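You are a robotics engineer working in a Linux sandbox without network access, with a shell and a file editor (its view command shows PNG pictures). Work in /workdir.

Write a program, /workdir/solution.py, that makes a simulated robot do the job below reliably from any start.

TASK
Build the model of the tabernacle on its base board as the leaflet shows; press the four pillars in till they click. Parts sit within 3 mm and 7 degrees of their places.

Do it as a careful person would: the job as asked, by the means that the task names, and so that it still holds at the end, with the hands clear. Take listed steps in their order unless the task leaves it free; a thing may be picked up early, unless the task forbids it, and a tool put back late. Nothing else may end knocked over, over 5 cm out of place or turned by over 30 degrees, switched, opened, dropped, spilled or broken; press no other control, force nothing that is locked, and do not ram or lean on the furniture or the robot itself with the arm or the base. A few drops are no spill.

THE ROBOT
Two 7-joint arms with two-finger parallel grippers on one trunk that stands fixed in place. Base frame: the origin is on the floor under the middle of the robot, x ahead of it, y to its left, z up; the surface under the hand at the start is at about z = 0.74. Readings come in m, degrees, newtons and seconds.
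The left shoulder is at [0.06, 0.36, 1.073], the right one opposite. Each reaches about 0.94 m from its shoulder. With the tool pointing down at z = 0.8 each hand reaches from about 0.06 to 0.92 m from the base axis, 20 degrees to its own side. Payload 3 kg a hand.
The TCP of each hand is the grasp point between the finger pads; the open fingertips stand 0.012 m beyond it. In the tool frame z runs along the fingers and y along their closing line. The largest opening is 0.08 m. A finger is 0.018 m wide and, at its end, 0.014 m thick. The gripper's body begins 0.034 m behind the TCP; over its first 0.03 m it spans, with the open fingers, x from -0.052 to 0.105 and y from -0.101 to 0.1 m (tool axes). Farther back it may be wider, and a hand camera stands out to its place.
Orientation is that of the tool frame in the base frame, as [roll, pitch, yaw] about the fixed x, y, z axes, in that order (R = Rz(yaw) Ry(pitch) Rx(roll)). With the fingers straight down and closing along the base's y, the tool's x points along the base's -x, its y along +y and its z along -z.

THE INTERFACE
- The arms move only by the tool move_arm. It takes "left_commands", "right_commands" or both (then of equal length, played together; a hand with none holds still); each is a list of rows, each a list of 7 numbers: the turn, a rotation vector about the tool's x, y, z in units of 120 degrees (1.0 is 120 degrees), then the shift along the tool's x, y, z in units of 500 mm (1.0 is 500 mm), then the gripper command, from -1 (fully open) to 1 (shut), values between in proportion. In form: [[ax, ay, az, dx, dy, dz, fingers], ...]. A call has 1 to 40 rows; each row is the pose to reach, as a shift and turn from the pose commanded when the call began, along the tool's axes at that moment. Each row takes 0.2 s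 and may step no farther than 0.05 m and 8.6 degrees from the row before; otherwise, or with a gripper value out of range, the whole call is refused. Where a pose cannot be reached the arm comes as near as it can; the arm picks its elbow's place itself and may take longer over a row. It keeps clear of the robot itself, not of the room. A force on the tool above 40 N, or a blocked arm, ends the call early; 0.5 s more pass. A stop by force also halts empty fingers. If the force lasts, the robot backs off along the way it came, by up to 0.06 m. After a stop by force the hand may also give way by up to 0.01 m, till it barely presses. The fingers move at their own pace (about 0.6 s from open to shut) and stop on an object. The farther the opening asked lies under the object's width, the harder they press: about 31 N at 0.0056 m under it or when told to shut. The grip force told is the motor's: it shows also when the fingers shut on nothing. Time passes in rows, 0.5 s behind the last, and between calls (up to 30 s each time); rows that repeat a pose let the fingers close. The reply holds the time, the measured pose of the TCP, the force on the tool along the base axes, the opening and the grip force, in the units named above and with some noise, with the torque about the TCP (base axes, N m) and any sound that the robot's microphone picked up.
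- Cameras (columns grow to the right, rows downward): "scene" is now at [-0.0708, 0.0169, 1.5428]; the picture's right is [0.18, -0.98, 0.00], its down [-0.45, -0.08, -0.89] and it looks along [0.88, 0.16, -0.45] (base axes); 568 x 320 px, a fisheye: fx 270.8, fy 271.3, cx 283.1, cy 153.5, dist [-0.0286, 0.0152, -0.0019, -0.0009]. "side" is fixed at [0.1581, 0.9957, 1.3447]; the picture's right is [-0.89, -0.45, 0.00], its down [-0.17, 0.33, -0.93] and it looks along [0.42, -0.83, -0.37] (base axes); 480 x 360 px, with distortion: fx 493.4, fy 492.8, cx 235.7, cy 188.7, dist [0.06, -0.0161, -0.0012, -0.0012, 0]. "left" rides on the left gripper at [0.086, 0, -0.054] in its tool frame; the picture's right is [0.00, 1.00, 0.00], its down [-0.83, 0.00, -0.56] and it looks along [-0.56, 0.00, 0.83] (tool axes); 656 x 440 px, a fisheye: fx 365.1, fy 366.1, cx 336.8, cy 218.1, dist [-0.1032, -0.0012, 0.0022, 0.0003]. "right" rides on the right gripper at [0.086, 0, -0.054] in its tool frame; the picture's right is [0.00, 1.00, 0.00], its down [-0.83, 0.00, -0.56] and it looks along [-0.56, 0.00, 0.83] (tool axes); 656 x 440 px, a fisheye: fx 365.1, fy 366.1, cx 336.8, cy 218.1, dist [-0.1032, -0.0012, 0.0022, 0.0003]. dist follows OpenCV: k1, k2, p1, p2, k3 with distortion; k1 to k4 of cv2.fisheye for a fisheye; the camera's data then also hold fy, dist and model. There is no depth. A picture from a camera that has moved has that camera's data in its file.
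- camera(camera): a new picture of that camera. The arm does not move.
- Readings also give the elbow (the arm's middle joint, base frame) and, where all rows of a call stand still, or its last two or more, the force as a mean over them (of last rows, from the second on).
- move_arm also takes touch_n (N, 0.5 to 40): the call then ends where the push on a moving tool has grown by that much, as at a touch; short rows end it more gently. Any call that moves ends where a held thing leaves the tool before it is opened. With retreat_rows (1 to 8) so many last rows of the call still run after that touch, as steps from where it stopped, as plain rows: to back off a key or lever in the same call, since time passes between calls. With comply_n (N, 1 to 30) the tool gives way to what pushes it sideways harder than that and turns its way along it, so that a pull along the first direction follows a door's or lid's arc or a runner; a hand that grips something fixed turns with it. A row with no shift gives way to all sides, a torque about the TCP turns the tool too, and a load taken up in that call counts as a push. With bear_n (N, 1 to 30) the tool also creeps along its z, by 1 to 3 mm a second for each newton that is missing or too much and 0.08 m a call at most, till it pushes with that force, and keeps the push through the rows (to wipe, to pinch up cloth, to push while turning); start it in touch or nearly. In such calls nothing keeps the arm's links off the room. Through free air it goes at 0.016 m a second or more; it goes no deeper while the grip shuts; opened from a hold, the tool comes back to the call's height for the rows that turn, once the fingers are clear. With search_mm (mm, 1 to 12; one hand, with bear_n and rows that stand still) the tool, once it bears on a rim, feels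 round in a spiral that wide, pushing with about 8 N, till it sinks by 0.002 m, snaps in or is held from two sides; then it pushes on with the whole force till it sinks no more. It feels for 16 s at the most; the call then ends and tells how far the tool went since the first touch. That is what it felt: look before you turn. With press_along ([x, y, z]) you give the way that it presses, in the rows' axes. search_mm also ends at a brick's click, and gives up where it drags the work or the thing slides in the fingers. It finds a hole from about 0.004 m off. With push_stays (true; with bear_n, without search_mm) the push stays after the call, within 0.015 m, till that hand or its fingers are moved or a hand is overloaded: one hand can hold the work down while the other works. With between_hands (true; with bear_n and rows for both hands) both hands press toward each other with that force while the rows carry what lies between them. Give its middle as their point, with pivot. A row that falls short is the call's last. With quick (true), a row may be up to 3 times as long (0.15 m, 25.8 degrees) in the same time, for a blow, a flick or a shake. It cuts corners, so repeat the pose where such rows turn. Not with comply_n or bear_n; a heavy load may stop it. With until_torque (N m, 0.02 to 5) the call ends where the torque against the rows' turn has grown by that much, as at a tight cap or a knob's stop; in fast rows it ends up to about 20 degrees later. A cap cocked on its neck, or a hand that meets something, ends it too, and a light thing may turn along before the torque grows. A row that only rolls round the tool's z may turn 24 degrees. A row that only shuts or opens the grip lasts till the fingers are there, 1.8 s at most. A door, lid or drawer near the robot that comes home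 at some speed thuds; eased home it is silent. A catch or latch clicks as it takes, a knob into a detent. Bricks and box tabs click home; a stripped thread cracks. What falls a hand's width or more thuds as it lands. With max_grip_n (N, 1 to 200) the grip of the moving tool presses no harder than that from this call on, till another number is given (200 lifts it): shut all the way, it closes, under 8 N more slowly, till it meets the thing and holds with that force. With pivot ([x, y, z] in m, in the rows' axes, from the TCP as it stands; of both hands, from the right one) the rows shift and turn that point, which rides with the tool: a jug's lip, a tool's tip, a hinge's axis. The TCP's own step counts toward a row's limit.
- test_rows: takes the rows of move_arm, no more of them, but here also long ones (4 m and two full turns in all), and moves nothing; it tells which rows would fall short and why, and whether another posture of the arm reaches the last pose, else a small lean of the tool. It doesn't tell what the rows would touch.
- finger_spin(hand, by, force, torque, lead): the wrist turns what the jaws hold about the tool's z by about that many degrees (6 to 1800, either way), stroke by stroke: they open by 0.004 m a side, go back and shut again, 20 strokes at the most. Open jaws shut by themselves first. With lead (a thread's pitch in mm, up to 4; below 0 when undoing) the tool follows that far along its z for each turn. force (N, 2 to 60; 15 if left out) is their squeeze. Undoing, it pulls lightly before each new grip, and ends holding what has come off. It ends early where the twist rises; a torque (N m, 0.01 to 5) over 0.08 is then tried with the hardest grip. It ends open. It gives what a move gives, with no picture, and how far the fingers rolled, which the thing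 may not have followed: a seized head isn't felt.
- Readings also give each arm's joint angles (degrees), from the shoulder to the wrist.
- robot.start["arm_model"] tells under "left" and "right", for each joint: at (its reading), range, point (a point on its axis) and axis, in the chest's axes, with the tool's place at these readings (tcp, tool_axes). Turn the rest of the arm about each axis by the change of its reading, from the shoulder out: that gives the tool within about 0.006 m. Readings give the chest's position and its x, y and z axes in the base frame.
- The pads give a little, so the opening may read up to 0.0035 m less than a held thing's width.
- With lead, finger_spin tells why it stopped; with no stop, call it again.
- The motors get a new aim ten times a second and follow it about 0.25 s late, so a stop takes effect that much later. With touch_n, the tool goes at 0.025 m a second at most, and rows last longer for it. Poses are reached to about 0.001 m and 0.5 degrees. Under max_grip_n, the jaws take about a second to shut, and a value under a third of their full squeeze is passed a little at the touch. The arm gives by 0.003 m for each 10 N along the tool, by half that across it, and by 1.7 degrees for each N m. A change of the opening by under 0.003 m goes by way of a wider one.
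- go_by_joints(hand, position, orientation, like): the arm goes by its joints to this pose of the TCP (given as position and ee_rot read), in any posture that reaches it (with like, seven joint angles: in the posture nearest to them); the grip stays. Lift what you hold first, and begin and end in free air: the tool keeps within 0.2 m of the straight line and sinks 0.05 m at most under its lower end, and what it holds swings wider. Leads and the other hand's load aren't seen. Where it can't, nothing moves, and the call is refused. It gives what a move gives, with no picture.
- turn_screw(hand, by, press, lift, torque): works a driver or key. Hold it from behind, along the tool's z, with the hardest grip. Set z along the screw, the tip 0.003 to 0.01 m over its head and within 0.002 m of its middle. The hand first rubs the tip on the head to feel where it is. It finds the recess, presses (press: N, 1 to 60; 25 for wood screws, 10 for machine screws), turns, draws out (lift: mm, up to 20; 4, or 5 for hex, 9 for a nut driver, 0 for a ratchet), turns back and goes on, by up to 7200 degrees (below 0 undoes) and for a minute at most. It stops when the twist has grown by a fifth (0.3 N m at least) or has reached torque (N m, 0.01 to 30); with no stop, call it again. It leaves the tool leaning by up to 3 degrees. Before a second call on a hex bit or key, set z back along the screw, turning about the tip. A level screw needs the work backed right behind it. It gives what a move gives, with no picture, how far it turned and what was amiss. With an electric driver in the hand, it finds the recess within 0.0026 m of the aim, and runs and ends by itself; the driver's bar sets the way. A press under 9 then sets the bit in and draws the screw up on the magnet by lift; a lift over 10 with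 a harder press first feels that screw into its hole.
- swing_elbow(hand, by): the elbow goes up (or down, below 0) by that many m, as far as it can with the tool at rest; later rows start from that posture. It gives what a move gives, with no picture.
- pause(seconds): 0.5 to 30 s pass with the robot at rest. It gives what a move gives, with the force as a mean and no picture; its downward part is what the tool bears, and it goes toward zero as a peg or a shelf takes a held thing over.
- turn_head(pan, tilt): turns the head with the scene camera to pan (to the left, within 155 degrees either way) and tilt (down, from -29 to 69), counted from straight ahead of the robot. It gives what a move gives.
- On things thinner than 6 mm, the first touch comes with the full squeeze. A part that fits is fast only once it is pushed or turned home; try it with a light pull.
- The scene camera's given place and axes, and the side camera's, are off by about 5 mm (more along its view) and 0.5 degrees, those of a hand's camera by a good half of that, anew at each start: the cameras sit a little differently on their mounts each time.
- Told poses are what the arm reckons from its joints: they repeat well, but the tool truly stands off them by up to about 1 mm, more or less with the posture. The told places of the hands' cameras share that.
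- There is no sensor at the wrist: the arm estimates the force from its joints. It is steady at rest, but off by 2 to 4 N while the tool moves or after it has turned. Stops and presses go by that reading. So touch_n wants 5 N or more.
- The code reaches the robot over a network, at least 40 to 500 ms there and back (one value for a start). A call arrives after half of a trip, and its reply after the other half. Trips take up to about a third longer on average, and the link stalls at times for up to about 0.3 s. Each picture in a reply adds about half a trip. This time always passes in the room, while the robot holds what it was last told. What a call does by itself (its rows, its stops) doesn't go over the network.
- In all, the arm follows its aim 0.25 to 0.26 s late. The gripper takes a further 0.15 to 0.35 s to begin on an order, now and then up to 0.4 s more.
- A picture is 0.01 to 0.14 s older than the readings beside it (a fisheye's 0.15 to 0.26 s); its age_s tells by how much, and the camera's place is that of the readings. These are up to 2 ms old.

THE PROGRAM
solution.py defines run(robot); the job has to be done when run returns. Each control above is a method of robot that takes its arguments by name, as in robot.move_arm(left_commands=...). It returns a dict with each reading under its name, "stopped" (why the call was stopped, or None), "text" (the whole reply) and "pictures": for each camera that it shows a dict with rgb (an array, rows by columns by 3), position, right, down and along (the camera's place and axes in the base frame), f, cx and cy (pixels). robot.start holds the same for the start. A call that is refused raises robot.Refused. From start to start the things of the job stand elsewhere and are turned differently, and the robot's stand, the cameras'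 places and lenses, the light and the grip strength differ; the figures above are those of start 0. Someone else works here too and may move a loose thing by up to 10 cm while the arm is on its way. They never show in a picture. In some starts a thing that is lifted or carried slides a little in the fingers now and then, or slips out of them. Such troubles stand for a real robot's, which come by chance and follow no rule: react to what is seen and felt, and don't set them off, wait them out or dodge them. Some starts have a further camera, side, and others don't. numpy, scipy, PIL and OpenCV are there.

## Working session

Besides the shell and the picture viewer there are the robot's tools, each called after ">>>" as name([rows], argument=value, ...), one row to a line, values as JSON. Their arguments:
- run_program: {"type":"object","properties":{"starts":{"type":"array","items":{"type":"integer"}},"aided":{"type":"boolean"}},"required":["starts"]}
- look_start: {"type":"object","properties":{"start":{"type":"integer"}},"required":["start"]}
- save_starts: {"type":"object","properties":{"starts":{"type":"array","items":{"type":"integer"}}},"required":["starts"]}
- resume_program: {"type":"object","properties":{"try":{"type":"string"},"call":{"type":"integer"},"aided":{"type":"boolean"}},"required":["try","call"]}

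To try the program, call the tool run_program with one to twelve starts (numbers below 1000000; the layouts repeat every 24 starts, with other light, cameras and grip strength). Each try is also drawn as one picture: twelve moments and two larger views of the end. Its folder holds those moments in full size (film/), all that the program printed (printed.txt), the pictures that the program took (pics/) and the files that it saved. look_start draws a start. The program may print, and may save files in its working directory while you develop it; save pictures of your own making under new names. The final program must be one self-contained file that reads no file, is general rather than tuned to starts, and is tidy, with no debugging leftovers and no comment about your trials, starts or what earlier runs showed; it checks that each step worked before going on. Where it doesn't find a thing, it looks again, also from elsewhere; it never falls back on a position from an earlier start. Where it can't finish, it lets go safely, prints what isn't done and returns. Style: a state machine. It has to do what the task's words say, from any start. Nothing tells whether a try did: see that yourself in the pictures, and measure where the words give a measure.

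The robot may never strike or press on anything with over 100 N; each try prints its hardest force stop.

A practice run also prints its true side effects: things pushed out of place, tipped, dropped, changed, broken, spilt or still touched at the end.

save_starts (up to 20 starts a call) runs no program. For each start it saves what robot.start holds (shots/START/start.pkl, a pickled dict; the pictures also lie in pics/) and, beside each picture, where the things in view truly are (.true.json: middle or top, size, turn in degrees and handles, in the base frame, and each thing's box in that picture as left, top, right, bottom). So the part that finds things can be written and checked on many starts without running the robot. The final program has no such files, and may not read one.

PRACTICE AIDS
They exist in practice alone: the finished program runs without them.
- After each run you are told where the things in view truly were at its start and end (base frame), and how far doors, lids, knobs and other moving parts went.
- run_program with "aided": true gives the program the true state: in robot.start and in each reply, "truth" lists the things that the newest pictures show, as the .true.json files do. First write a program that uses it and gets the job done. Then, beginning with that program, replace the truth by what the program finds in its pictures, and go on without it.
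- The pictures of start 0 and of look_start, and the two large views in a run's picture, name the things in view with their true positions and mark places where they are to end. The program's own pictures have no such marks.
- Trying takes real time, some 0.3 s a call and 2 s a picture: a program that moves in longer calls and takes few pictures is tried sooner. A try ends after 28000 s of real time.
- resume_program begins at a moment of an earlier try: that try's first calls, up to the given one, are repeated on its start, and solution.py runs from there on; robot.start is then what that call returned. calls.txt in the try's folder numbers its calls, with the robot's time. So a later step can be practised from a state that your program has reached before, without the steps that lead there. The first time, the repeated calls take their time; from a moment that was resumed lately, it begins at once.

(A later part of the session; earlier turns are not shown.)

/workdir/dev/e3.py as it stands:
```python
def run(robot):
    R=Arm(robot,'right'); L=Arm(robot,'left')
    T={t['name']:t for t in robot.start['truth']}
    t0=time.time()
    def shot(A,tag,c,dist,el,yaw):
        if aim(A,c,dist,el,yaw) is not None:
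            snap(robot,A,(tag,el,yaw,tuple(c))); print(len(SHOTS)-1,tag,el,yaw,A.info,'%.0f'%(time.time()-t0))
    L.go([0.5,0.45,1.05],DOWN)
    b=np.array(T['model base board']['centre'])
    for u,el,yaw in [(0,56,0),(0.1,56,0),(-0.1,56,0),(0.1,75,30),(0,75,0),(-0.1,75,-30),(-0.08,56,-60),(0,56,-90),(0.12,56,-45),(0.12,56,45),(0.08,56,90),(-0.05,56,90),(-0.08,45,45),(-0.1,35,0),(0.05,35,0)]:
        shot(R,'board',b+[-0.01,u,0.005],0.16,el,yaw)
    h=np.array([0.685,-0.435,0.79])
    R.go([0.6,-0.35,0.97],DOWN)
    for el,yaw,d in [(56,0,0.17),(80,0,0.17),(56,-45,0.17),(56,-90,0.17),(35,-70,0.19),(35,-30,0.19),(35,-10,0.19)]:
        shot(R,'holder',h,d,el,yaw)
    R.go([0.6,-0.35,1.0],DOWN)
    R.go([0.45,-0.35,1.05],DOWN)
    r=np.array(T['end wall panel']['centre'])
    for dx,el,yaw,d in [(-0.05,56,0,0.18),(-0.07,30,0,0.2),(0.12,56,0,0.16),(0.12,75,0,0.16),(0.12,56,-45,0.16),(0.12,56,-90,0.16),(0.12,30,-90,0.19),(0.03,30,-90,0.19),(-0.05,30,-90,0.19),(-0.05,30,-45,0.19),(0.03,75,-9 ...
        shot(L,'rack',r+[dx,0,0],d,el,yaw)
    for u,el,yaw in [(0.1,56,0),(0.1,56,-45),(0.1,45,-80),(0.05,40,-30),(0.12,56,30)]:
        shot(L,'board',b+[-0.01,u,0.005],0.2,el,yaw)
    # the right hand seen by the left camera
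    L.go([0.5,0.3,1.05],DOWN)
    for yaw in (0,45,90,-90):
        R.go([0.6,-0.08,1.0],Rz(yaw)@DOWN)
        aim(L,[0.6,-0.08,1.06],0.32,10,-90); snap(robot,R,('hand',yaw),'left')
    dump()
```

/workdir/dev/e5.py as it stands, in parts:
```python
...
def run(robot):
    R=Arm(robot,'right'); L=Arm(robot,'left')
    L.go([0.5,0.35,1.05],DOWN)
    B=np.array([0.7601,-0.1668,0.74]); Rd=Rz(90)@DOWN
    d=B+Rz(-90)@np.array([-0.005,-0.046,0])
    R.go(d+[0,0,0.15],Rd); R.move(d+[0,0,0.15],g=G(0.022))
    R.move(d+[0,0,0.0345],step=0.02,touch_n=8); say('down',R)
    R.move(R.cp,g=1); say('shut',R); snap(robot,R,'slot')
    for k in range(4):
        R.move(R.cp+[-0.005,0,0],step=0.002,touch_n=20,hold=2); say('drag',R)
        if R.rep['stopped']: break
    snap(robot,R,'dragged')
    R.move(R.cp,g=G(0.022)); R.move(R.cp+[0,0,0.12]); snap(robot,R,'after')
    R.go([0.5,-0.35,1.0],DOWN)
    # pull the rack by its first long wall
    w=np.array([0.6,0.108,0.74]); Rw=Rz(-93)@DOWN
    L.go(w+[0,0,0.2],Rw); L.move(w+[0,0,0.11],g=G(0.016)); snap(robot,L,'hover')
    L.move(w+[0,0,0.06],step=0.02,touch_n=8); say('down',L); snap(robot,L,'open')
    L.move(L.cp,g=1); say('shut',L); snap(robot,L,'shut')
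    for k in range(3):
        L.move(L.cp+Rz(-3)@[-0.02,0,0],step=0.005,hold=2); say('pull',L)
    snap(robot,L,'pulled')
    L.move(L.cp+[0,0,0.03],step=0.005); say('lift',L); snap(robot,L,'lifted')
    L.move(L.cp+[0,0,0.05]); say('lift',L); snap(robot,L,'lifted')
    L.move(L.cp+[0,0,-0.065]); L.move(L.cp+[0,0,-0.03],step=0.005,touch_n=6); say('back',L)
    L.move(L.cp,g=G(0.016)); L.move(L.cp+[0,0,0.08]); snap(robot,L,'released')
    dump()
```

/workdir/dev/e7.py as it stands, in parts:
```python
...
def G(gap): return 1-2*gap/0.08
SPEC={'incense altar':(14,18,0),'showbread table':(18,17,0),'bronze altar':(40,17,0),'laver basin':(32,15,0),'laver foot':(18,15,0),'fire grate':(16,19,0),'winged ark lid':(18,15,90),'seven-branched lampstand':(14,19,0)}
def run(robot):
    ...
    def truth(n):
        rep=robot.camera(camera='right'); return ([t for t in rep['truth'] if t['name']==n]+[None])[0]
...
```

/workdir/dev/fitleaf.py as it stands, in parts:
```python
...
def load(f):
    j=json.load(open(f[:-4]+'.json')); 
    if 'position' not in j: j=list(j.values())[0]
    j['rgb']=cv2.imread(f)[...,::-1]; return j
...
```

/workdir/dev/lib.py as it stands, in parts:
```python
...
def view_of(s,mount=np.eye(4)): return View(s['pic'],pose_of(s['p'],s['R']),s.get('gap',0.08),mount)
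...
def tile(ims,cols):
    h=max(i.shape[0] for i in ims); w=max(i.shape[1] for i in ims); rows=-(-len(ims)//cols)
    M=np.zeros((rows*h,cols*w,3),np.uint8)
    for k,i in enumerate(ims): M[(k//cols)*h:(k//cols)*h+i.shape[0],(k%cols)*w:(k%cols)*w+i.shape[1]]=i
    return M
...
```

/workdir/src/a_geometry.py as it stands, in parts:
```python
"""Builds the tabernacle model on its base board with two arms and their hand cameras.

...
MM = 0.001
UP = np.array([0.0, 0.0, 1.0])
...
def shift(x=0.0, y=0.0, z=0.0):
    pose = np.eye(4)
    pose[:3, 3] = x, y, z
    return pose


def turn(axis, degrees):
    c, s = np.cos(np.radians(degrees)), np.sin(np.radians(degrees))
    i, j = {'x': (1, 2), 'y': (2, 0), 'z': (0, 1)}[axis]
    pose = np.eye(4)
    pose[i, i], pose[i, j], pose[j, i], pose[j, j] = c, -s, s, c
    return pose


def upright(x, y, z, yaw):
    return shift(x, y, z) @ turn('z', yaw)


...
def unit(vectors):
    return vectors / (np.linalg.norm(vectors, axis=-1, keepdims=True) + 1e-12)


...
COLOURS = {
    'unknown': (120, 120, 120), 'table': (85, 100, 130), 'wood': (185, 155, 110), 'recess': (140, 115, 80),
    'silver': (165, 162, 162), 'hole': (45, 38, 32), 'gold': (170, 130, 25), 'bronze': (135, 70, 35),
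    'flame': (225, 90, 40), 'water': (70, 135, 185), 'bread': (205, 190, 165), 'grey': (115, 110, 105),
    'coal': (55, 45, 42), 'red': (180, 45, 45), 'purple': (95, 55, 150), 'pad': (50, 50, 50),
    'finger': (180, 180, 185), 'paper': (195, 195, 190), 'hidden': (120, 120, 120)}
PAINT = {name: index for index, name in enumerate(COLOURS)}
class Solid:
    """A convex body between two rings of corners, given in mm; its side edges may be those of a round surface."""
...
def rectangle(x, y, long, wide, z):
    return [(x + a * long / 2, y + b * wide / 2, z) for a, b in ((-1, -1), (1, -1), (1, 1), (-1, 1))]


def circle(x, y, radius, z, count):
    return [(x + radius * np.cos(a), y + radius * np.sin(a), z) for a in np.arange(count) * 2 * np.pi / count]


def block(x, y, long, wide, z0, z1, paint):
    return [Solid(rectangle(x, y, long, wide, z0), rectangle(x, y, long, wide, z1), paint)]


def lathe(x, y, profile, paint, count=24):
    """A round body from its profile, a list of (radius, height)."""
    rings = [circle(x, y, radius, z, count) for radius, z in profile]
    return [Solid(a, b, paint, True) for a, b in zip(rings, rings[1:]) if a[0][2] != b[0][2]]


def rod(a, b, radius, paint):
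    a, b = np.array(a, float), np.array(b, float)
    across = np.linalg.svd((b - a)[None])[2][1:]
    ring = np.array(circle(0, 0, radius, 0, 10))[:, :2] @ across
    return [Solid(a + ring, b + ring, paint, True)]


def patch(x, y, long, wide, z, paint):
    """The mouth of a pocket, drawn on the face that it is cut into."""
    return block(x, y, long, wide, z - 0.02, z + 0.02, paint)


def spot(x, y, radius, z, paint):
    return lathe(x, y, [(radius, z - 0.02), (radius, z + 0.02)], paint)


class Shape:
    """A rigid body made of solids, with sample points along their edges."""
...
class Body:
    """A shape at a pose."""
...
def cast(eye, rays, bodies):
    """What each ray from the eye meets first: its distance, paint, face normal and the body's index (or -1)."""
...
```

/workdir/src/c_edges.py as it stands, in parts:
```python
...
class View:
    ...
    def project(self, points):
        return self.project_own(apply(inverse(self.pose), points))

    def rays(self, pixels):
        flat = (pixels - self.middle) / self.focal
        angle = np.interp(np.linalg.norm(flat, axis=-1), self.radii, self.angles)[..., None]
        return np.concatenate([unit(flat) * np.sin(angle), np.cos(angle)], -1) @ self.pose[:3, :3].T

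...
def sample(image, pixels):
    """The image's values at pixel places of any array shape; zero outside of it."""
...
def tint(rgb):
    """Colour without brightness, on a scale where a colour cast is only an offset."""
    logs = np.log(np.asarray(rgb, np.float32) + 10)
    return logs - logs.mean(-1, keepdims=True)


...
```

View /workdir/v/a.png

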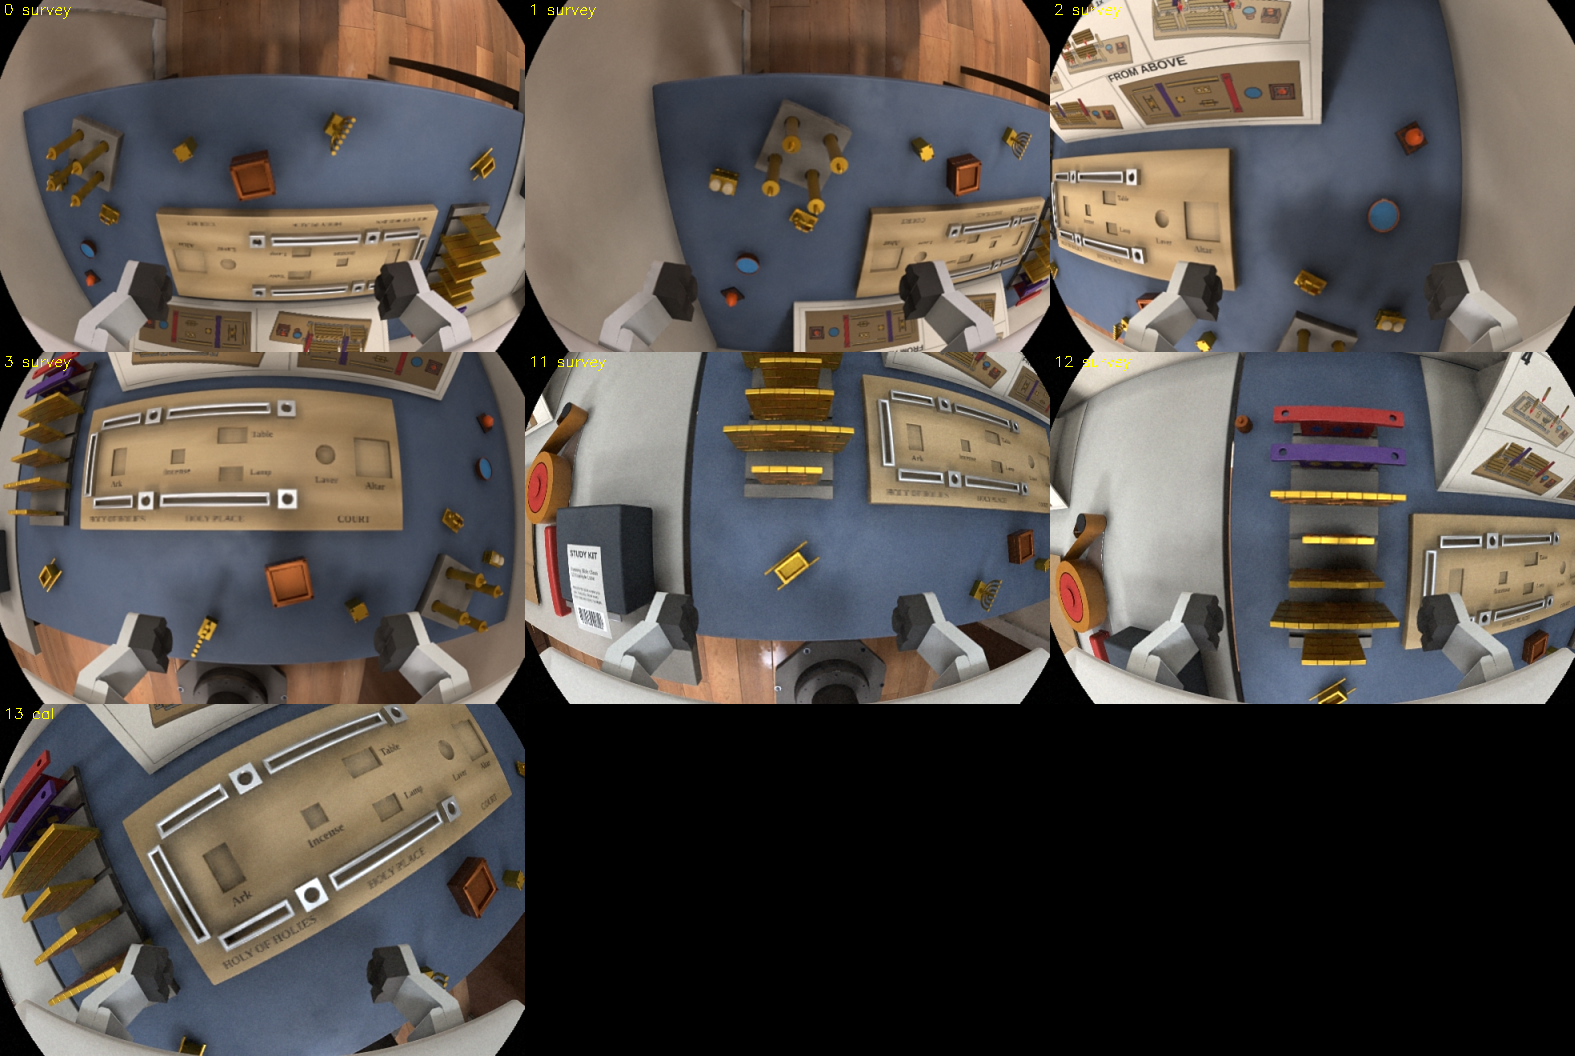

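```bash
cd /workdir && python - <<'EOF'
import re
s=open('src/a_geometry.py').read()
s=s.replace('''def patch(x, y, long, wide, z, paint):''','''def fence(x, y, outer, bottom, top, z0, z1, paint):
    """Four walls round a pocket; outer, bottom and top are the (length, width) of the outside and of the pocket."""
    rings = [rectangle(x, y, *size, z) for size, z in ((outer, z0), (bottom, z0), (outer, z1), (top, z1))]
    a, b, c, d = rings
    return [Solid([a[k - 1], a[k], b[k], b[k - 1]], [c[k - 1], c[k], d[k], d[k - 1]], paint) for k in range(4)]


def patch(x, y, long, wide, z, paint):''')
open('src/a_geometry.py','w').write(s)
EOF
cat > src/b_kit.py <<'EOF'


# ---------------------------------------------------------------- the kit

SIGNS = (-1, 1)
CORNERS = tuple(itertools.product(SIGNS, SIGNS))
BOARD_TOP, RECESS_FLOOR, SLOT_TOP = 19, 14, 30
SOCKETS = [(u, 46 * v) for u in (-82, 58) for v in SIGNS]
SLOTS = [(-126, 46 * v, 55.7, 12.6) for v in SIGNS] + [(-12, 46 * v, 107.7, 12.6) for v in SIGNS] + [(-164, 0, 12.6, 75.4)]
RACK_PITCH, RACK_FLOOR = 35, 5


class Kind:
    """A sort of thing.

    It has a look (solids), boxes that enclose it (x, y, long, wide, z0, z1), grips (the point between the pads, the
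    direction of the closing line, the width there) and the number of ways it can be turned about z and be the same.
    """

    def __init__(self, name, solids, boxes, grips=(), turns=2, spacing=1.2):
        self.name, self.shape, self.grips, self.turns = name, Shape(solids, spacing * MM), grips, turns
        self.boxes = Boxes.of(boxes)
        self.round = turns > 4
        self.height = self.shape.high[2]


def squarely(z, along_x, along_y):
    return [((0, 0, z), 0, along_x), ((0, 0, z), 90, along_y)]


def anywhere(z, width, step=15):
    return [((0, 0, z), direction, width) for direction in range(0, 180, step)]


def horns(offset, z0, z1, paint):
    return [s for a, b in CORNERS for s in lathe(a * offset, b * offset, [(1.7, z0), (0.5, z1)], paint, 10)]


def make_board():
    solids = block(0, 0, 364, 150, 3, BOARD_TOP, 'wood') + spot(97.4, 0, 10.2, BOARD_TOP, 'recess')
    for recess in ((-126, 0, 19.5, 31.5), (-52, 0, 15.3, 15.3), (4.2, 20, 30.2, 17.5), (4, -20, 23.3, 15.3),
                   (149.8, 0, 42.4, 42.4)):
        solids += patch(*recess, BOARD_TOP, 'recess')
    for u, v, long, wide in SLOTS:
        inner = np.array([long - 7, wide - 7])
        solids += block(u, v, long, wide, BOARD_TOP, SLOT_TOP - 1.5, 'hidden') + patch(u, v, *inner, SLOT_TOP - 1.5, 'hole')
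        solids += fence(u, v, (long, wide), inner, inner + 3, SLOT_TOP - 1.5, SLOT_TOP, 'silver')
    for u, v in SOCKETS:
        solids += block(u, v, 17.8, 17.8, BOARD_TOP, SLOT_TOP - 0.5, 'recess') + patch(u, v, 17.8, 17.8, SLOT_TOP - 0.5, 'silver')
    boxes = [(0, 0, 364, 150, 0, BOARD_TOP)] + [(*slot, 0, SLOT_TOP) for slot in SLOTS]
    boxes += [(u, v, 18, 18, 0, SLOT_TOP) for u, v in SOCKETS]
    grips = [((u, 46 * v, 26), 90, 12.6) for u in (-45, -12, 30) for v in SIGNS]
    return Kind('base board', solids, boxes, grips, turns=1, spacing=3)


def make_rack():
    gaps = [(k * RACK_PITCH, 5.7 if k < 2 else 3.9) for k in range(-3, 4)]
    stops = [-121] + [x + side * gap / 2 for x, gap in gaps for side in SIGNS] + [121]
    solids = block(0, 0, 242, 90, 0, RACK_FLOOR, 'grey')
    for a, b in zip(stops[::2], stops[1::2]):
        solids += block((a + b) / 2, 0, b - a, 90, RACK_FLOOR, 13, 'grey')
    return Kind('panel rack', solids, [(0, 0, 242, 90, 0, 13)], turns=1, spacing=4)


def make_holder():
    solids = block(0, 0, 76, 76, 0, 19.5, 'grey')
    for a, b in CORNERS:
        solids += spot(21 * a, 21 * b, 7.6, 19.5, 'hole')
    return Kind('pillar holder', solids, [(0, 0, 76, 76, 0, 19.5)], turns=4, spacing=3)


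def make_altar():
    solids = block(0, 0, 40, 40, 0, 21.8, 'bronze') + fence(0, 0, (40, 40), (29.6, 29.6), (29.6, 29.6), 21.8, 29, 'bronze')
    boxes = [(0, 0, 40, 40, 0, 29)] + [(17.8 * a, 17.8 * b, 3.6, 3.6, 29, 34) for a, b in CORNERS]
    return Kind('bronze altar', solids + horns(17.8, 29, 33.5, 'bronze'), boxes, squarely(17, 40, 40), turns=4)


def make_foot():
    solids = lathe(0, 0, [(9, 0), (9, 12.9), (6.6, 17), (7, 19.2), (2.9, 19.2), (2.9, 24.3), (1.9, 25.5)], 'bronze')
    return Kind('laver foot', solids, [(0, 0, 17, 17, 0, 19), (0, 0, 6, 6, 19, 26)], anywhere(12, 18), turns=24)


def make_lampstand():
    solids = block(0, 0, 22, 14, 0, 14, 'gold') + lathe(0, 0, [(3.5, 14), (1.6, 19), (1.6, 44.7)], 'gold', 12)
    for k in range(-3, 4):
        solids += lathe(6 * k, 0, [(2.1, 44.7), (2.1, 48.5)], 'gold', 12)
    for k in (1, 2, 3):
        arc = [(6 * k * np.cos(a), 0, 39 - 6 * k * np.sin(a)) for a in np.linspace(0, np.pi, 2 * k + 3)]
        path = [(6 * k, 0, 44.7)] + arc + [(-6 * k, 0, 44.7)]
        for a, b in zip(path, path[1:]):
            solids += rod(a, b, 1.4, 'gold')
    return Kind('lampstand', solids, [(0, 0, 22, 14, 0, 14), (0, 0, 40, 4.2, 14, 49)], [((0, 0, 36), 90, 4)])


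def make_showbread():
    solids = block(0, 0, 28, 16, 0, 5.7, 'gold') + block(0, 0, 30, 18, 15.4, 22.2, 'gold')
    for a, b in CORNERS:
        solids += block(11.5 * a, 5.5 * b, 3.8, 3.8, 5.7, 15.4, 'gold')
    for a in SIGNS:
        solids += lathe(7 * a, 0, [(5.4, 22.2), (5.4, 30.3)], 'bread')
    boxes = [(0, 0, 30, 18, 0, 22.2), (0, 0, 25, 11, 22, 31)]
    return Kind('showbread table', solids, boxes, squarely(15, 30, 18) + [((0, 0, 22), 90, 18)])


def make_incense():
    solids = block(0, 0, 14, 14, 0, 26.6, 'gold') + block(0, 0, 16, 16, 26.6, 30.1, 'gold') + horns(6, 30.1, 34.5, 'gold')
    return Kind('incense altar', solids, [(0, 0, 16, 16, 0, 35)], squarely(22, 16, 16), turns=4)


def make_ark():
    solids = block(0, 0, 18, 30, 0, 11.6, 'gold') + fence(0, 0, (18, 30), (13, 24.2), (13, 24.2), 11.6, 25, 'gold')
    for a in SIGNS:
        solids += rod((10.2 * a, -27, 8.1), (10.2 * a, 27, 8.1), 1.3, 'gold')
    boxes = [(0, 0, 18, 30, 0, 25)] + [(10.2 * a, 0, 2.6, 54, 6.8, 9.4) for a in SIGNS]
    return Kind('ark', solids, boxes, squarely(17, 18, 30))


def make_grate():
    solids = block(0, 0, 28, 28, 0, 5.1, 'coal') + lathe(0, 0, [(8.1, 5.1), (8.1, 19.1), (0.6, 27.7)], 'flame')
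    return Kind('fire grate', solids, [(0, 0, 28, 28, 0, 5.1), (0, 0, 15, 15, 5, 28)], anywhere(15, 16.2), turns=4)


def make_basin():
    solids = lathe(0, 0, [(7.8, 0), (13.1, 4.2), (16.1, 8.7), (16.1, 17.6)], 'bronze', 32) + spot(0, 0, 14.5, 17.6, 'water')
    return Kind('laver basin', solids, [(0, 0, 30, 30, 0, 17.6)], anywhere(10, 32.2), turns=24)


def make_lid():
    solids = block(0, 0, 10.7, 22.4, 0, 6.7, 'gold') + block(0, 0, 18, 30, 6.7, 9.7, 'gold')
    for b in SIGNS:
        solids += lathe(0, 10.3 * b, [(3.7, 9.7), (2.5, 19.4), (1.8, 21), (1, 24)], 'gold', 12)
    for a, b in CORNERS:
        tip = [(x, y, 25.2 + (4.5 - b * y) / 4) for x, y, _ in rectangle(4.6 * a, 4.5 * b, 2.2, 6.9, 0)]
        solids.append(Solid(rectangle(4.6 * a, 9.4 * b, 2.2, 6.9, 9.7), tip, 'gold'))
    return Kind('ark lid', solids, [(0, 0, 18, 30, 0, 9.7), (0, 0, 11.4, 28, 9.7, 26)], [((0, 0, 17), 0, 11.4)])


def make_pillar():
    profile = [(2.6, 0), (3.9, 1.9), (3.9, 9.8), (6, 9.8), (6, 73), (7.4, 78), (7.4, 79.5), (2.6, 79.5), (2.6, 88), (0.9, 91.5)]
    boxes = [(0, 0, 12, 12, 0, 73), (0, 0, 14, 14, 73, 80), (0, 0, 5, 5, 80, 92)]
    return Kind('pillar', lathe(0, 0, profile, 'gold'), boxes, anywhere(64, 12), turns=24, spacing=1.5)


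def make_wall(name, length):
    solids = block(0, 0, length - 8, 4.5, 0, 10, 'gold') + block(0, 0, length, 4.5, 10, 76, 'gold')
    return Kind(name, solids, [(0, 0, length, 4.5, 0, 76)], [((0, 0, z), 90, 4.5) for z in (56, 62)], spacing=2)


def make_curtain(name, paint):
    solids = block(0, 0, 70, 2.9, 0, 64, paint) + block(0, 0, 112, 14, 64, 70.5, paint)
    for a in SIGNS:
        solids += spot(46 * a, 0, 3.2, 70.5, 'hole')
    return Kind(name, solids, [(0, 0, 70, 2.9, 0, 64), (0, 0, 112, 14, 64, 70.5)], [((0, 0, 63), 90, 14)], spacing=2)


BOARD, RACK, HOLDER = make_board(), make_rack(), make_holder()
ALTAR, FOOT, LAMPSTAND, SHOWBREAD = make_altar(), make_foot(), make_lampstand(), make_showbread()
INCENSE, ARK, GRATE, BASIN, LID, PILLAR = make_incense(), make_ark(), make_grate(), make_basin(), make_lid(), make_pillar()
SHORT_WALL, LONG_WALL, END_WALL = make_wall('short wall', 56), make_wall('long wall', 108), make_wall('end wall', 76)
SCREEN, VEIL = make_curtain('red screen', 'red'), make_curtain('purple veil', 'purple')
FURNITURE = (ALTAR, FOOT, LAMPSTAND, SHOWBREAD, INCENSE, ARK, GRATE, BASIN, LID)
PANELS = (SHORT_WALL, LONG_WALL, END_WALL, SCREEN, VEIL)
EOF
cat >> src/a_geometry.py <<'EOF'


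# ---------------------------------------------------------------- clearance

class Boxes:
    """Boxes as the poses of their middles and their half sizes."""

    def __init__(self, frames, halves):
        self.frames, self.halves = frames, halves

    @staticmethod
    def of(rows):
        """From rows of (x, y, long, wide, z0, z1) in mm."""
        rows = np.array(rows, float).reshape(-1, 6) * MM
        frames = np.array([shift(x, y, (z0 + z1) / 2) for x, y, _, _, z0, z1 in rows]).reshape(-1, 4, 4)
        return Boxes(frames, np.c_[rows[:, 2:4], rows[:, 5] - rows[:, 4]] / 2)

    def __add__(self, other):
        return Boxes(np.r_[self.frames, other.frames], np.r_[self.halves, other.halves])

    def at(self, pose):
        return Boxes(pose @ self.frames, self.halves)

    def columns(self):
        """Upright boxes that enclose these and all that lies under them."""
        frames, halves = [], []
        for frame, half in zip(self.frames, self.halves):
            longest = np.argmax(np.linalg.norm(frame[:2, :3], axis=0) * half)
            level = turn('z', np.degrees(np.arctan2(frame[1, longest], frame[0, longest])))
            frames.append(shift(*frame[:3, 3] - 0.1 * UP) @ level)
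            halves.append(np.abs(level[:3, :3].T @ frame[:3, :3]) @ half + 0.1 * UP)
        return Boxes(np.array(frames), np.array(halves))

    def clearance(self, poses, other, enough=0.03):
        """For each of the poses given to these boxes, at least how far they stay from the other boxes."""
        frames = (np.reshape(poses, (-1, 1, 4, 4)) @ self.frames).reshape(-1, 4, 4)
        halves = np.tile(self.halves, (len(frames) // len(self.halves), 1))
        spans = [np.einsum('nij,nj->ni', np.abs(f[:, :3, :3]), h) for f, h in ((frames, halves), (other.frames, other.halves))]
        gaps = np.abs(frames[:, None, :3, 3] - other.frames[:, :3, 3]) - spans[0][:, None] - spans[1]
        i, j = np.nonzero((gaps < enough).all(2))
        back = frames[i, :3, :3].transpose(0, 2, 1)
        turned = back @ other.frames[j, :3, :3]
        offset = back @ (other.frames[j, :3, 3:] - frames[i, :3, 3:])
        theirs = turned.transpose(0, 2, 1)
        ours = np.broadcast_to(np.eye(3), theirs.shape)
        axes = np.concatenate([ours, theirs, unit(np.cross(ours[:, :, None], theirs[:, None])).reshape(-1, 9, 3)], 1)
        spaces = np.abs(axes @ offset) - np.abs(axes) @ halves[i, :, None] - np.abs(axes @ turned) @ other.halves[j, :, None]
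        least = np.full(len(frames) // len(self.halves), enough)
        np.minimum.at(least, i // len(self.halves), spaces.max((1, 2)))
        return least

    def distance(self, points):
        """From each point to the nearest box."""
        local = np.einsum('...mi,mij->...mj', points[..., None, :] - self.frames[:, :3, 3], self.frames[:, :3, :3])
        return np.linalg.norm(np.maximum(np.abs(local) - self.halves, 0), axis=-1).min(-1)
EOF
cat > dev/truth.py <<'EOF'
TRUE={'model base board':BOARD,'model ark':ARK,'winged ark lid':LID,'incense altar':INCENSE,'showbread table':SHOWBREAD,'seven-branched lampstand':LAMPSTAND,'laver foot':FOOT,'laver basin':BASIN,'bronze altar':ALTAR,'fire grate':GRATE,'end wall panel':END_WALL,'short wall panel':SHORT_WALL,'long wall panel':LONG_WALL,'purple veil panel':VEIL,'red screen panel':SCREEN}
def true_bodies(truth):
    return [(TRUE[t['name']],upright(t['centre'][0],t['centre'][1],t['foot_top_z'][0],t['yaw'])) for t in truth if t['name'] in TRUE]
def survey_dir(n): return glob.glob('/workdir/runs/01[234]_start%d'%(n+48))[0]
def load_survey(n): return pickle.load(open(survey_dir(n)+'/shots.pkl','rb'))
def layout_truth(n):
    seen={}
    for s in load_survey(n):
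        for t in s['truth'] or []: seen.setdefault((t['name'],round(t['centre'][0]/0.03) if 'wall' in t['name'] else 0),t)
    return list(seen.values())
EOF
cat >> dev/lib.py <<'EOF'
exec(open(_root+'/dev/truth.py').read())
EOF
cat > dev/colstat.py <<'EOF'
import sys; sys.path.insert(0,'dev')
from lib import *
rng=np.random.default_rng(0)
data={k:[] for k in COLOURS}; tabs=[]
for n in range(0,24):
    S=[s for s in load_survey(n) if s['tag']=='survey']
    tb=true_bodies(S[0]['truth']); B=[p for k,p in tb if k is BOARD][0]
    V=[p for k,p in tb if k is VEIL][0]; 
    r=V@turn('z',90)
    if r[0,0]<0: r=r@turn('z',180)
    bodies=[Body(k.name,k.shape,p) for k,p in tb]+[Body('red',SCREEN.shape,r@shift(0.035)@turn('z',90)),Body('rack',RACK.shape,r@shift(-0.07,0,-0.005))]
    bodies.append(Body('t',Shape(block(B[0,3]*1e3-60,B[1,3]*1e3-40,230,700,700,740,'table'),1.0),np.eye(4)))
    for s in S:
        v=view_of(s); yy,xx=np.mgrid[0:300:2,40:616:2]; px=np.c_[xx.ravel(),yy.ravel()].astype(float)
        d,p,nn,o=cast(v.eye,v.rays(px),bodies); p=p.reshape(xx.shape).astype(np.uint8); d=d.reshape(xx.shape)
        rgb=cv2.GaussianBlur(v.rgb,(0,0),0.8)[yy,xx]; T=tint(rgb); Lg=np.log(rgb.mean(-1)+10)
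        m=p==PAINT['table']
        if m.sum()<500: continue
        t0=np.median(T[m],0); l0=np.median(Lg[m]); tabs.append(np.r_[n,s['side']=='left',t0,np.exp(l0)-10])
        for k,i in PAINT.items():
            m=cv2.erode((p==i).astype(np.uint8),np.ones((3,3),np.uint8))>0
            m&=(v.room[yy,xx]>6)&(d<0.4)
            if i and m.sum():
                a=np.c_[T[m]-t0,Lg[m]-l0]; data[k].append(a[rng.permutation(len(a))[:100]])
tabs=np.array(tabs); print(np.percentile(tabs[:,2:],[0,10,50,90,100],axis=0))
im=np.full((700,1400,3),255,np.uint8)
for k,a in data.items():
    if not a: continue
    a=np.concatenate(a); u=a[:,0]-a[:,2]; w=a[:,1]-(a[:,0]+a[:,2])/2
    print('%-7s'%k,len(a),'r-b',np.percentile(u,[10,50,90]),'g',np.percentile(w,[10,50,90]),'L',np.percentile(a[:,3],[10,50,90]))
    for x,y,l in list(zip(u,w,a[:,3]))[::max(1,len(a)//1200)]:
        c=COLOURS[k][::-1]; cv2.circle(im,(int(200+x*190),int(300-y*300)),1,c,-1); cv2.circle(im,(int(900+x*190),int(350-l*250)),1,c,-1)
cv2.imwrite('v/a.png',im)
EOF
time python dev/colstat.py
```

```text
[[ -0.183  -0.033   0.041  30.207]
 [ -0.146  -0.023   0.095  48.307]
 [ -0.112  -0.016   0.132  66.347]
 [ -0.08   -0.006   0.163  81.709]
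 [ -0.024  -0.      0.195 106.773]]
table   16500 r-b [-0.027 -0.     0.045] g [-0.009  0.     0.011] L [-0.205  0.017  0.173]
wood    16384 r-b [0.633 0.688 0.74 ] g [0.074 0.087 0.098] L [0.134 0.429 0.704]
recess  9241 r-b [0.613 0.672 0.723] g [0.071 0.083 0.095] L [0.106 0.345 0.677]
silver  7912 r-b [0.252 0.335 0.559] g [0.023 0.034 0.063] L [-0.264  0.44   0.963]
hole    5794 r-b [0.276 0.439 0.571] g [0.022 0.042 0.067] L [-0.304  0.054  0.706]
gold    14915 r-b [0.868 1.388 1.746] g [0.095 0.336 0.457] L [-0.619 -0.243  0.46 ]
bronze  7210 r-b [0.684 1.287 1.508] g [-0.057  0.024  0.061] L [-0.88  -0.299  0.19 ]
flame   1597 r-b [1.26  1.803 2.037] g [-0.101 -0.009  0.073] L [-0.306  0.051  0.307]
water   2635 r-b [-0.696 -0.605 -0.288] g [0.053 0.157 0.186] L [-0.015  0.268  0.429]
bread   1591 r-b [0.572 0.621 0.931] g [0.08  0.091 0.185] L [0.246 0.601 0.781]
grey    10329 r-b [0.315 0.386 0.485] g [0.016 0.034 0.049] L [-0.573 -0.068  0.196]
coal    1737 r-b [0.16  0.838 1.16 ] g [-0.077 -0.033 -0.005] L [-0.821 -0.442 -0.085]
red     4646 r-b [0.549 1.086 1.311] g [-0.477 -0.398 -0.254] L [-1.144 -0.026  0.294]
purple  5559 r-b [-0.052  0.012  0.468] g [-0.465 -0.321 -0.046] L [-1.321 -0.119  0.201]
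hidden  2577 r-b [0.339 0.541 0.681] g [0.028 0.052 0.085] L [-0.068  0.195  0.616]
real	0m10.326s
user	0m18.779s
sys	0m0.486s
```

View /workdir/v/a.png

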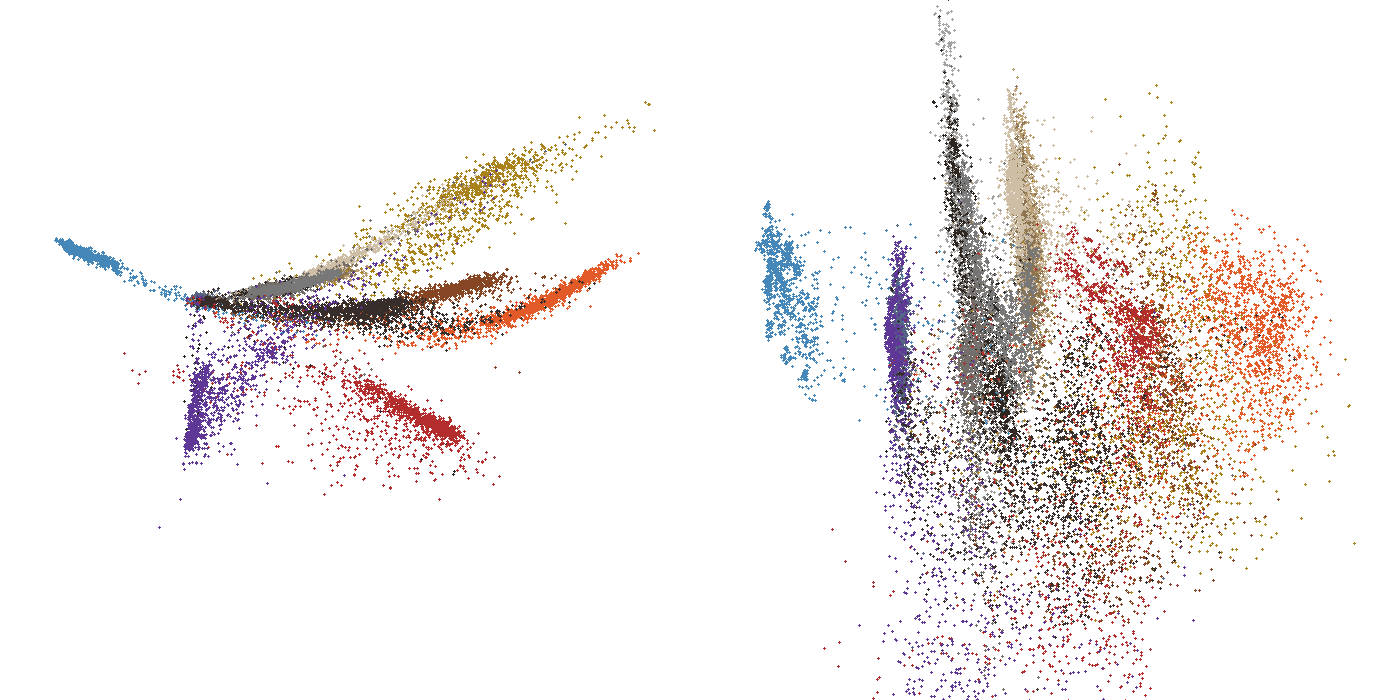

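```bash
cd /workdir && cat > dev/colstat2.py <<'EOF'
import sys; sys.path.insert(0,'dev')
from lib import *
ims=[]
for n in (0,3,6,11,12,18):
    S=load_survey(n); out=[]
    for s in S:
        rgb=cv2.GaussianBlur(s['pic']['rgb'].astype(np.float32),(0,0),2)[40:400,100:556].reshape(-1,3); m=(rgb[:,2]>1.25*rgb[:,0]+3)&(rgb[:,1]>rgb[:,0])
        c=np.median(rgb[m]/rgb[m].sum(1)[:,None],0); out.append('%s%.0f/%.0f/%.0f'%(s['side'][0],c[0]*1000,c[2]*1000,np.median(rgb[m].mean(1))))
    print(n,' '.join(out))
    X,Y=np.mgrid[1.08:0.45:-0.0025,0.5:0.0:-0.0025]
    for s in [s for s in S if s['side']=='left' and s['tag']=='survey'][1:]:
        v=view_of(s); ims.append(np.clip(sample(v.rgb,v.project(np.dstack([X,Y,0*X+0.74])))*1.3,0,255).astype(np.uint8)[...,::-1])
cv2.imwrite('v/a.png',tile(ims,6))
EOF
python dev/colstat2.py
```

```text
0 r291/386/66 r291/387/61 r292/385/60 r291/386/62 r292/385/69 r293/384/86 r292/385/63 r292/385/84 r291/387/61 r290/388/55 l277/400/74 l280/396/79 l282/394/71 l281/394/67 l278/399/71 l278/399/59 l280/396/75 l282/393/70
3 r294/382/95 r287/389/57 r288/387/53 r295/381/91 r274/383/89 r295/382/92 r255/398/89 r295/381/111 r290/385/59 r294/382/80 l292/384/75 l294/382/86 l293/383/85 l293/383/69 l293/384/72 l293/384/75 l293/383/75 l293/383/79
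6 r285/389/63 r285/390/65 r285/389/52 r287/387/67 r288/386/67 r288/386/67 r288/386/51 r289/385/77 r286/388/58 r290/383/74 r286/389/60 l289/385/67 l292/383/75 l290/385/63 l290/384/55 l289/385/71 l288/386/52 l289/386/57 l291/383/68
11 r290/391/62 r292/390/70 r293/389/59 r293/389/68 r293/388/76 r293/388/75 r293/389/62 r293/388/76 r291/391/62 r293/388/78 r292/390/71 l293/385/78 l293/385/74 l293/384/70 l294/384/80 l291/386/67 l291/386/63 l291/387/57 l291/387/60
12 r277/400/57 r277/400/53 r279/397/44 r281/395/63 r283/392/65 r285/390/61 r279/397/57 r282/394/59 r278/398/56 r281/394/62 r277/399/55 l282/394/74 l287/389/84 l287/389/67 l287/388/62 l282/394/67 l282/394/62 l286/390/66 l288/388/74
18 r288/389/75 r289/388/72 r288/389/60 r290/387/74 r291/385/79 r290/386/72 r290/387/62 r291/386/90 r288/389/64 r291/386/78 r286/391/58 l283/398/90 l285/396/84 l285/395/74 l289/391/81 l283/398/77 l282/399/64 l287/394/79 l287/393/72
```

View /workdir/v/a.png

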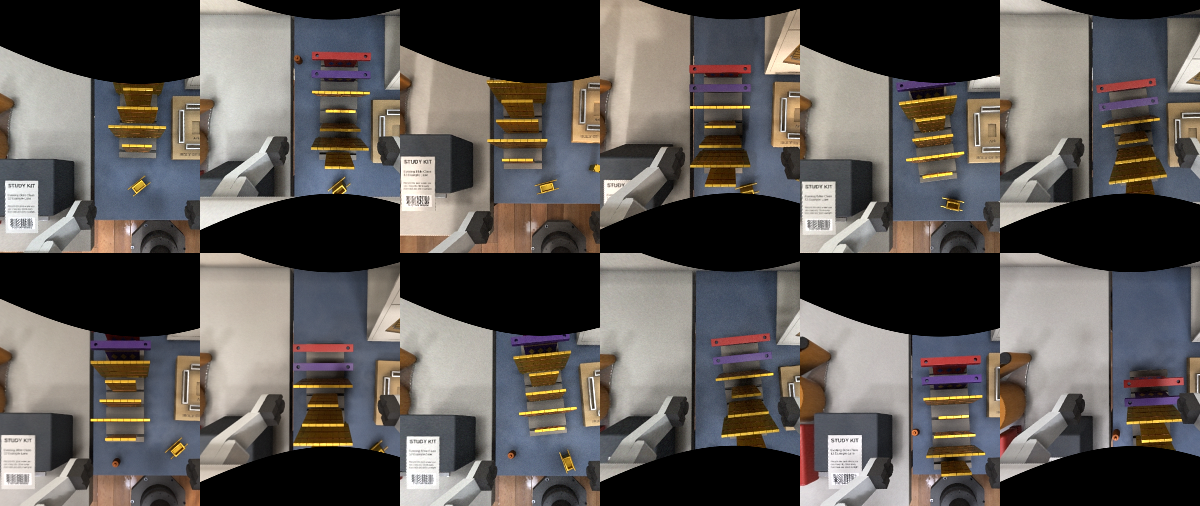

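```bash
cd /workdir && cat > dev/colstat3.py <<'EOF'
import sys; sys.path.insert(0,'dev')
from lib import *
rng=np.random.default_rng(0)
data={k:[] for k in COLOURS}
for n in range(0,24,2):
    S=[s for s in load_survey(n)]
    tb=true_bodies(S[0]['truth']); B=[p for k,p in tb if k is BOARD][0]
    V=[p for k,p in tb if k is VEIL][0]; 
    r=V@turn('z',90)
    if r[0,0]<0: r=r@turn('z',180)
    bodies=[Body(k.name,k.shape,p) for k,p in tb]+[Body('red',SCREEN.shape,r@shift(0.035)@turn('z',90)),Body('rack',RACK.shape,r@shift(-0.07,0,-0.005))]
    bodies.append(Body('t',Shape(block(B[0,3]*1e3-60,B[1,3]*1e3-40,230,700,700,740,'table'),1.0),np.eye(4)))
    for s in S:
        v=view_of(s); yy,xx=np.mgrid[0:300:2,40:616:2]; px=np.c_[xx.ravel(),yy.ravel()].astype(float)
        d,p,nn,o=cast(v.eye,v.rays(px),bodies); p=p.reshape(xx.shape).astype(np.uint8); d=d.reshape(xx.shape)
        rgb=cv2.GaussianBlur(v.rgb,(0,0),0.8)[yy,xx]
        m=p==PAINT['table']
        if m.sum()<500: continue
        t0=np.median(rgb[m],0); rgb=rgb/t0*np.array([68,79,91])
        for k,i in PAINT.items():
            m=cv2.erode((p==i).astype(np.uint8),np.ones((3,3),np.uint8))>0
            m&=(v.room[yy,xx]>6)&(d<0.3)
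            if i and m.sum():
                a=rgb[m]; data[k].append(a[rng.permutation(len(a))[:100]])
im=np.full((800,1200,3),255,np.uint8)
for k,a in data.items():
    if not a: continue
    a=np.concatenate(a); c=(a+2)/(a+2).sum(1)[:,None]; m=np.median(c,0); d=np.linalg.norm(c-m,axis=1)
    print('%-7s'%k,len(a),np.round(m*np.median(a.sum(1))),m,'dev',np.percentile(d,[50,80,90]))
    for x in c[::max(1,len(a)//1500)]:
        cv2.circle(im,(int(400+(x[0]-x[2])*0.707*1400),int(400-(x[1]-1/3)*1.22*1400)),1,COLOURS[k][::-1],-1)
cv2.imwrite('v/a.png',im)
EOF
python dev/colstat3.py
```

```text
table   14000 [69. 80. 92.] [0.286 0.332 0.383] dev [0.006 0.012 0.017]
wood    16835 [147. 129.  92.] [0.4  0.35 0.25] dev [0.008 0.015 0.021]
recess  16096 [122. 106.  76.] [0.399 0.349 0.251] dev [0.008 0.018 0.031]
silver  15251 [130. 129. 118.] [0.345 0.342 0.313] dev [0.022 0.057 0.078]
hole    15441 [84. 79. 68.] [0.363 0.343 0.293] dev [0.035 0.052 0.063]
gold    16666 [82. 64. 20.] [0.492 0.384 0.121] dev [0.052 0.105 0.167]
bronze  6377 [68. 39. 19.] [0.539 0.306 0.155] dev [0.041 0.099 0.191]
flame   836 [142.  60.  22.] [0.634 0.267 0.1  ] dev [0.036 0.066 0.118]
water   754 [ 58. 114. 151.] [0.179 0.351 0.468] dev [0.012 0.026 0.054]
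bread   2261 [163. 148. 109.] [0.389 0.353 0.259] dev [0.013 0.059 0.133]
grey    7503 [67. 64. 56.] [0.357 0.342 0.301] dev [0.013 0.027 0.053]
coal    553 [54. 41. 35.] [0.417 0.317 0.266] dev [0.076 0.151 0.177]
red     3510 [115.  43.  42.] [0.576 0.216 0.209] dev [0.077 0.173 0.262]
purple  3189 [59. 44. 75.] [0.331 0.248 0.423] dev [0.04  0.122 0.185]
hidden  11765 [107.  97.  77.] [0.381 0.345 0.273] dev [0.024 0.049 0.066]
```

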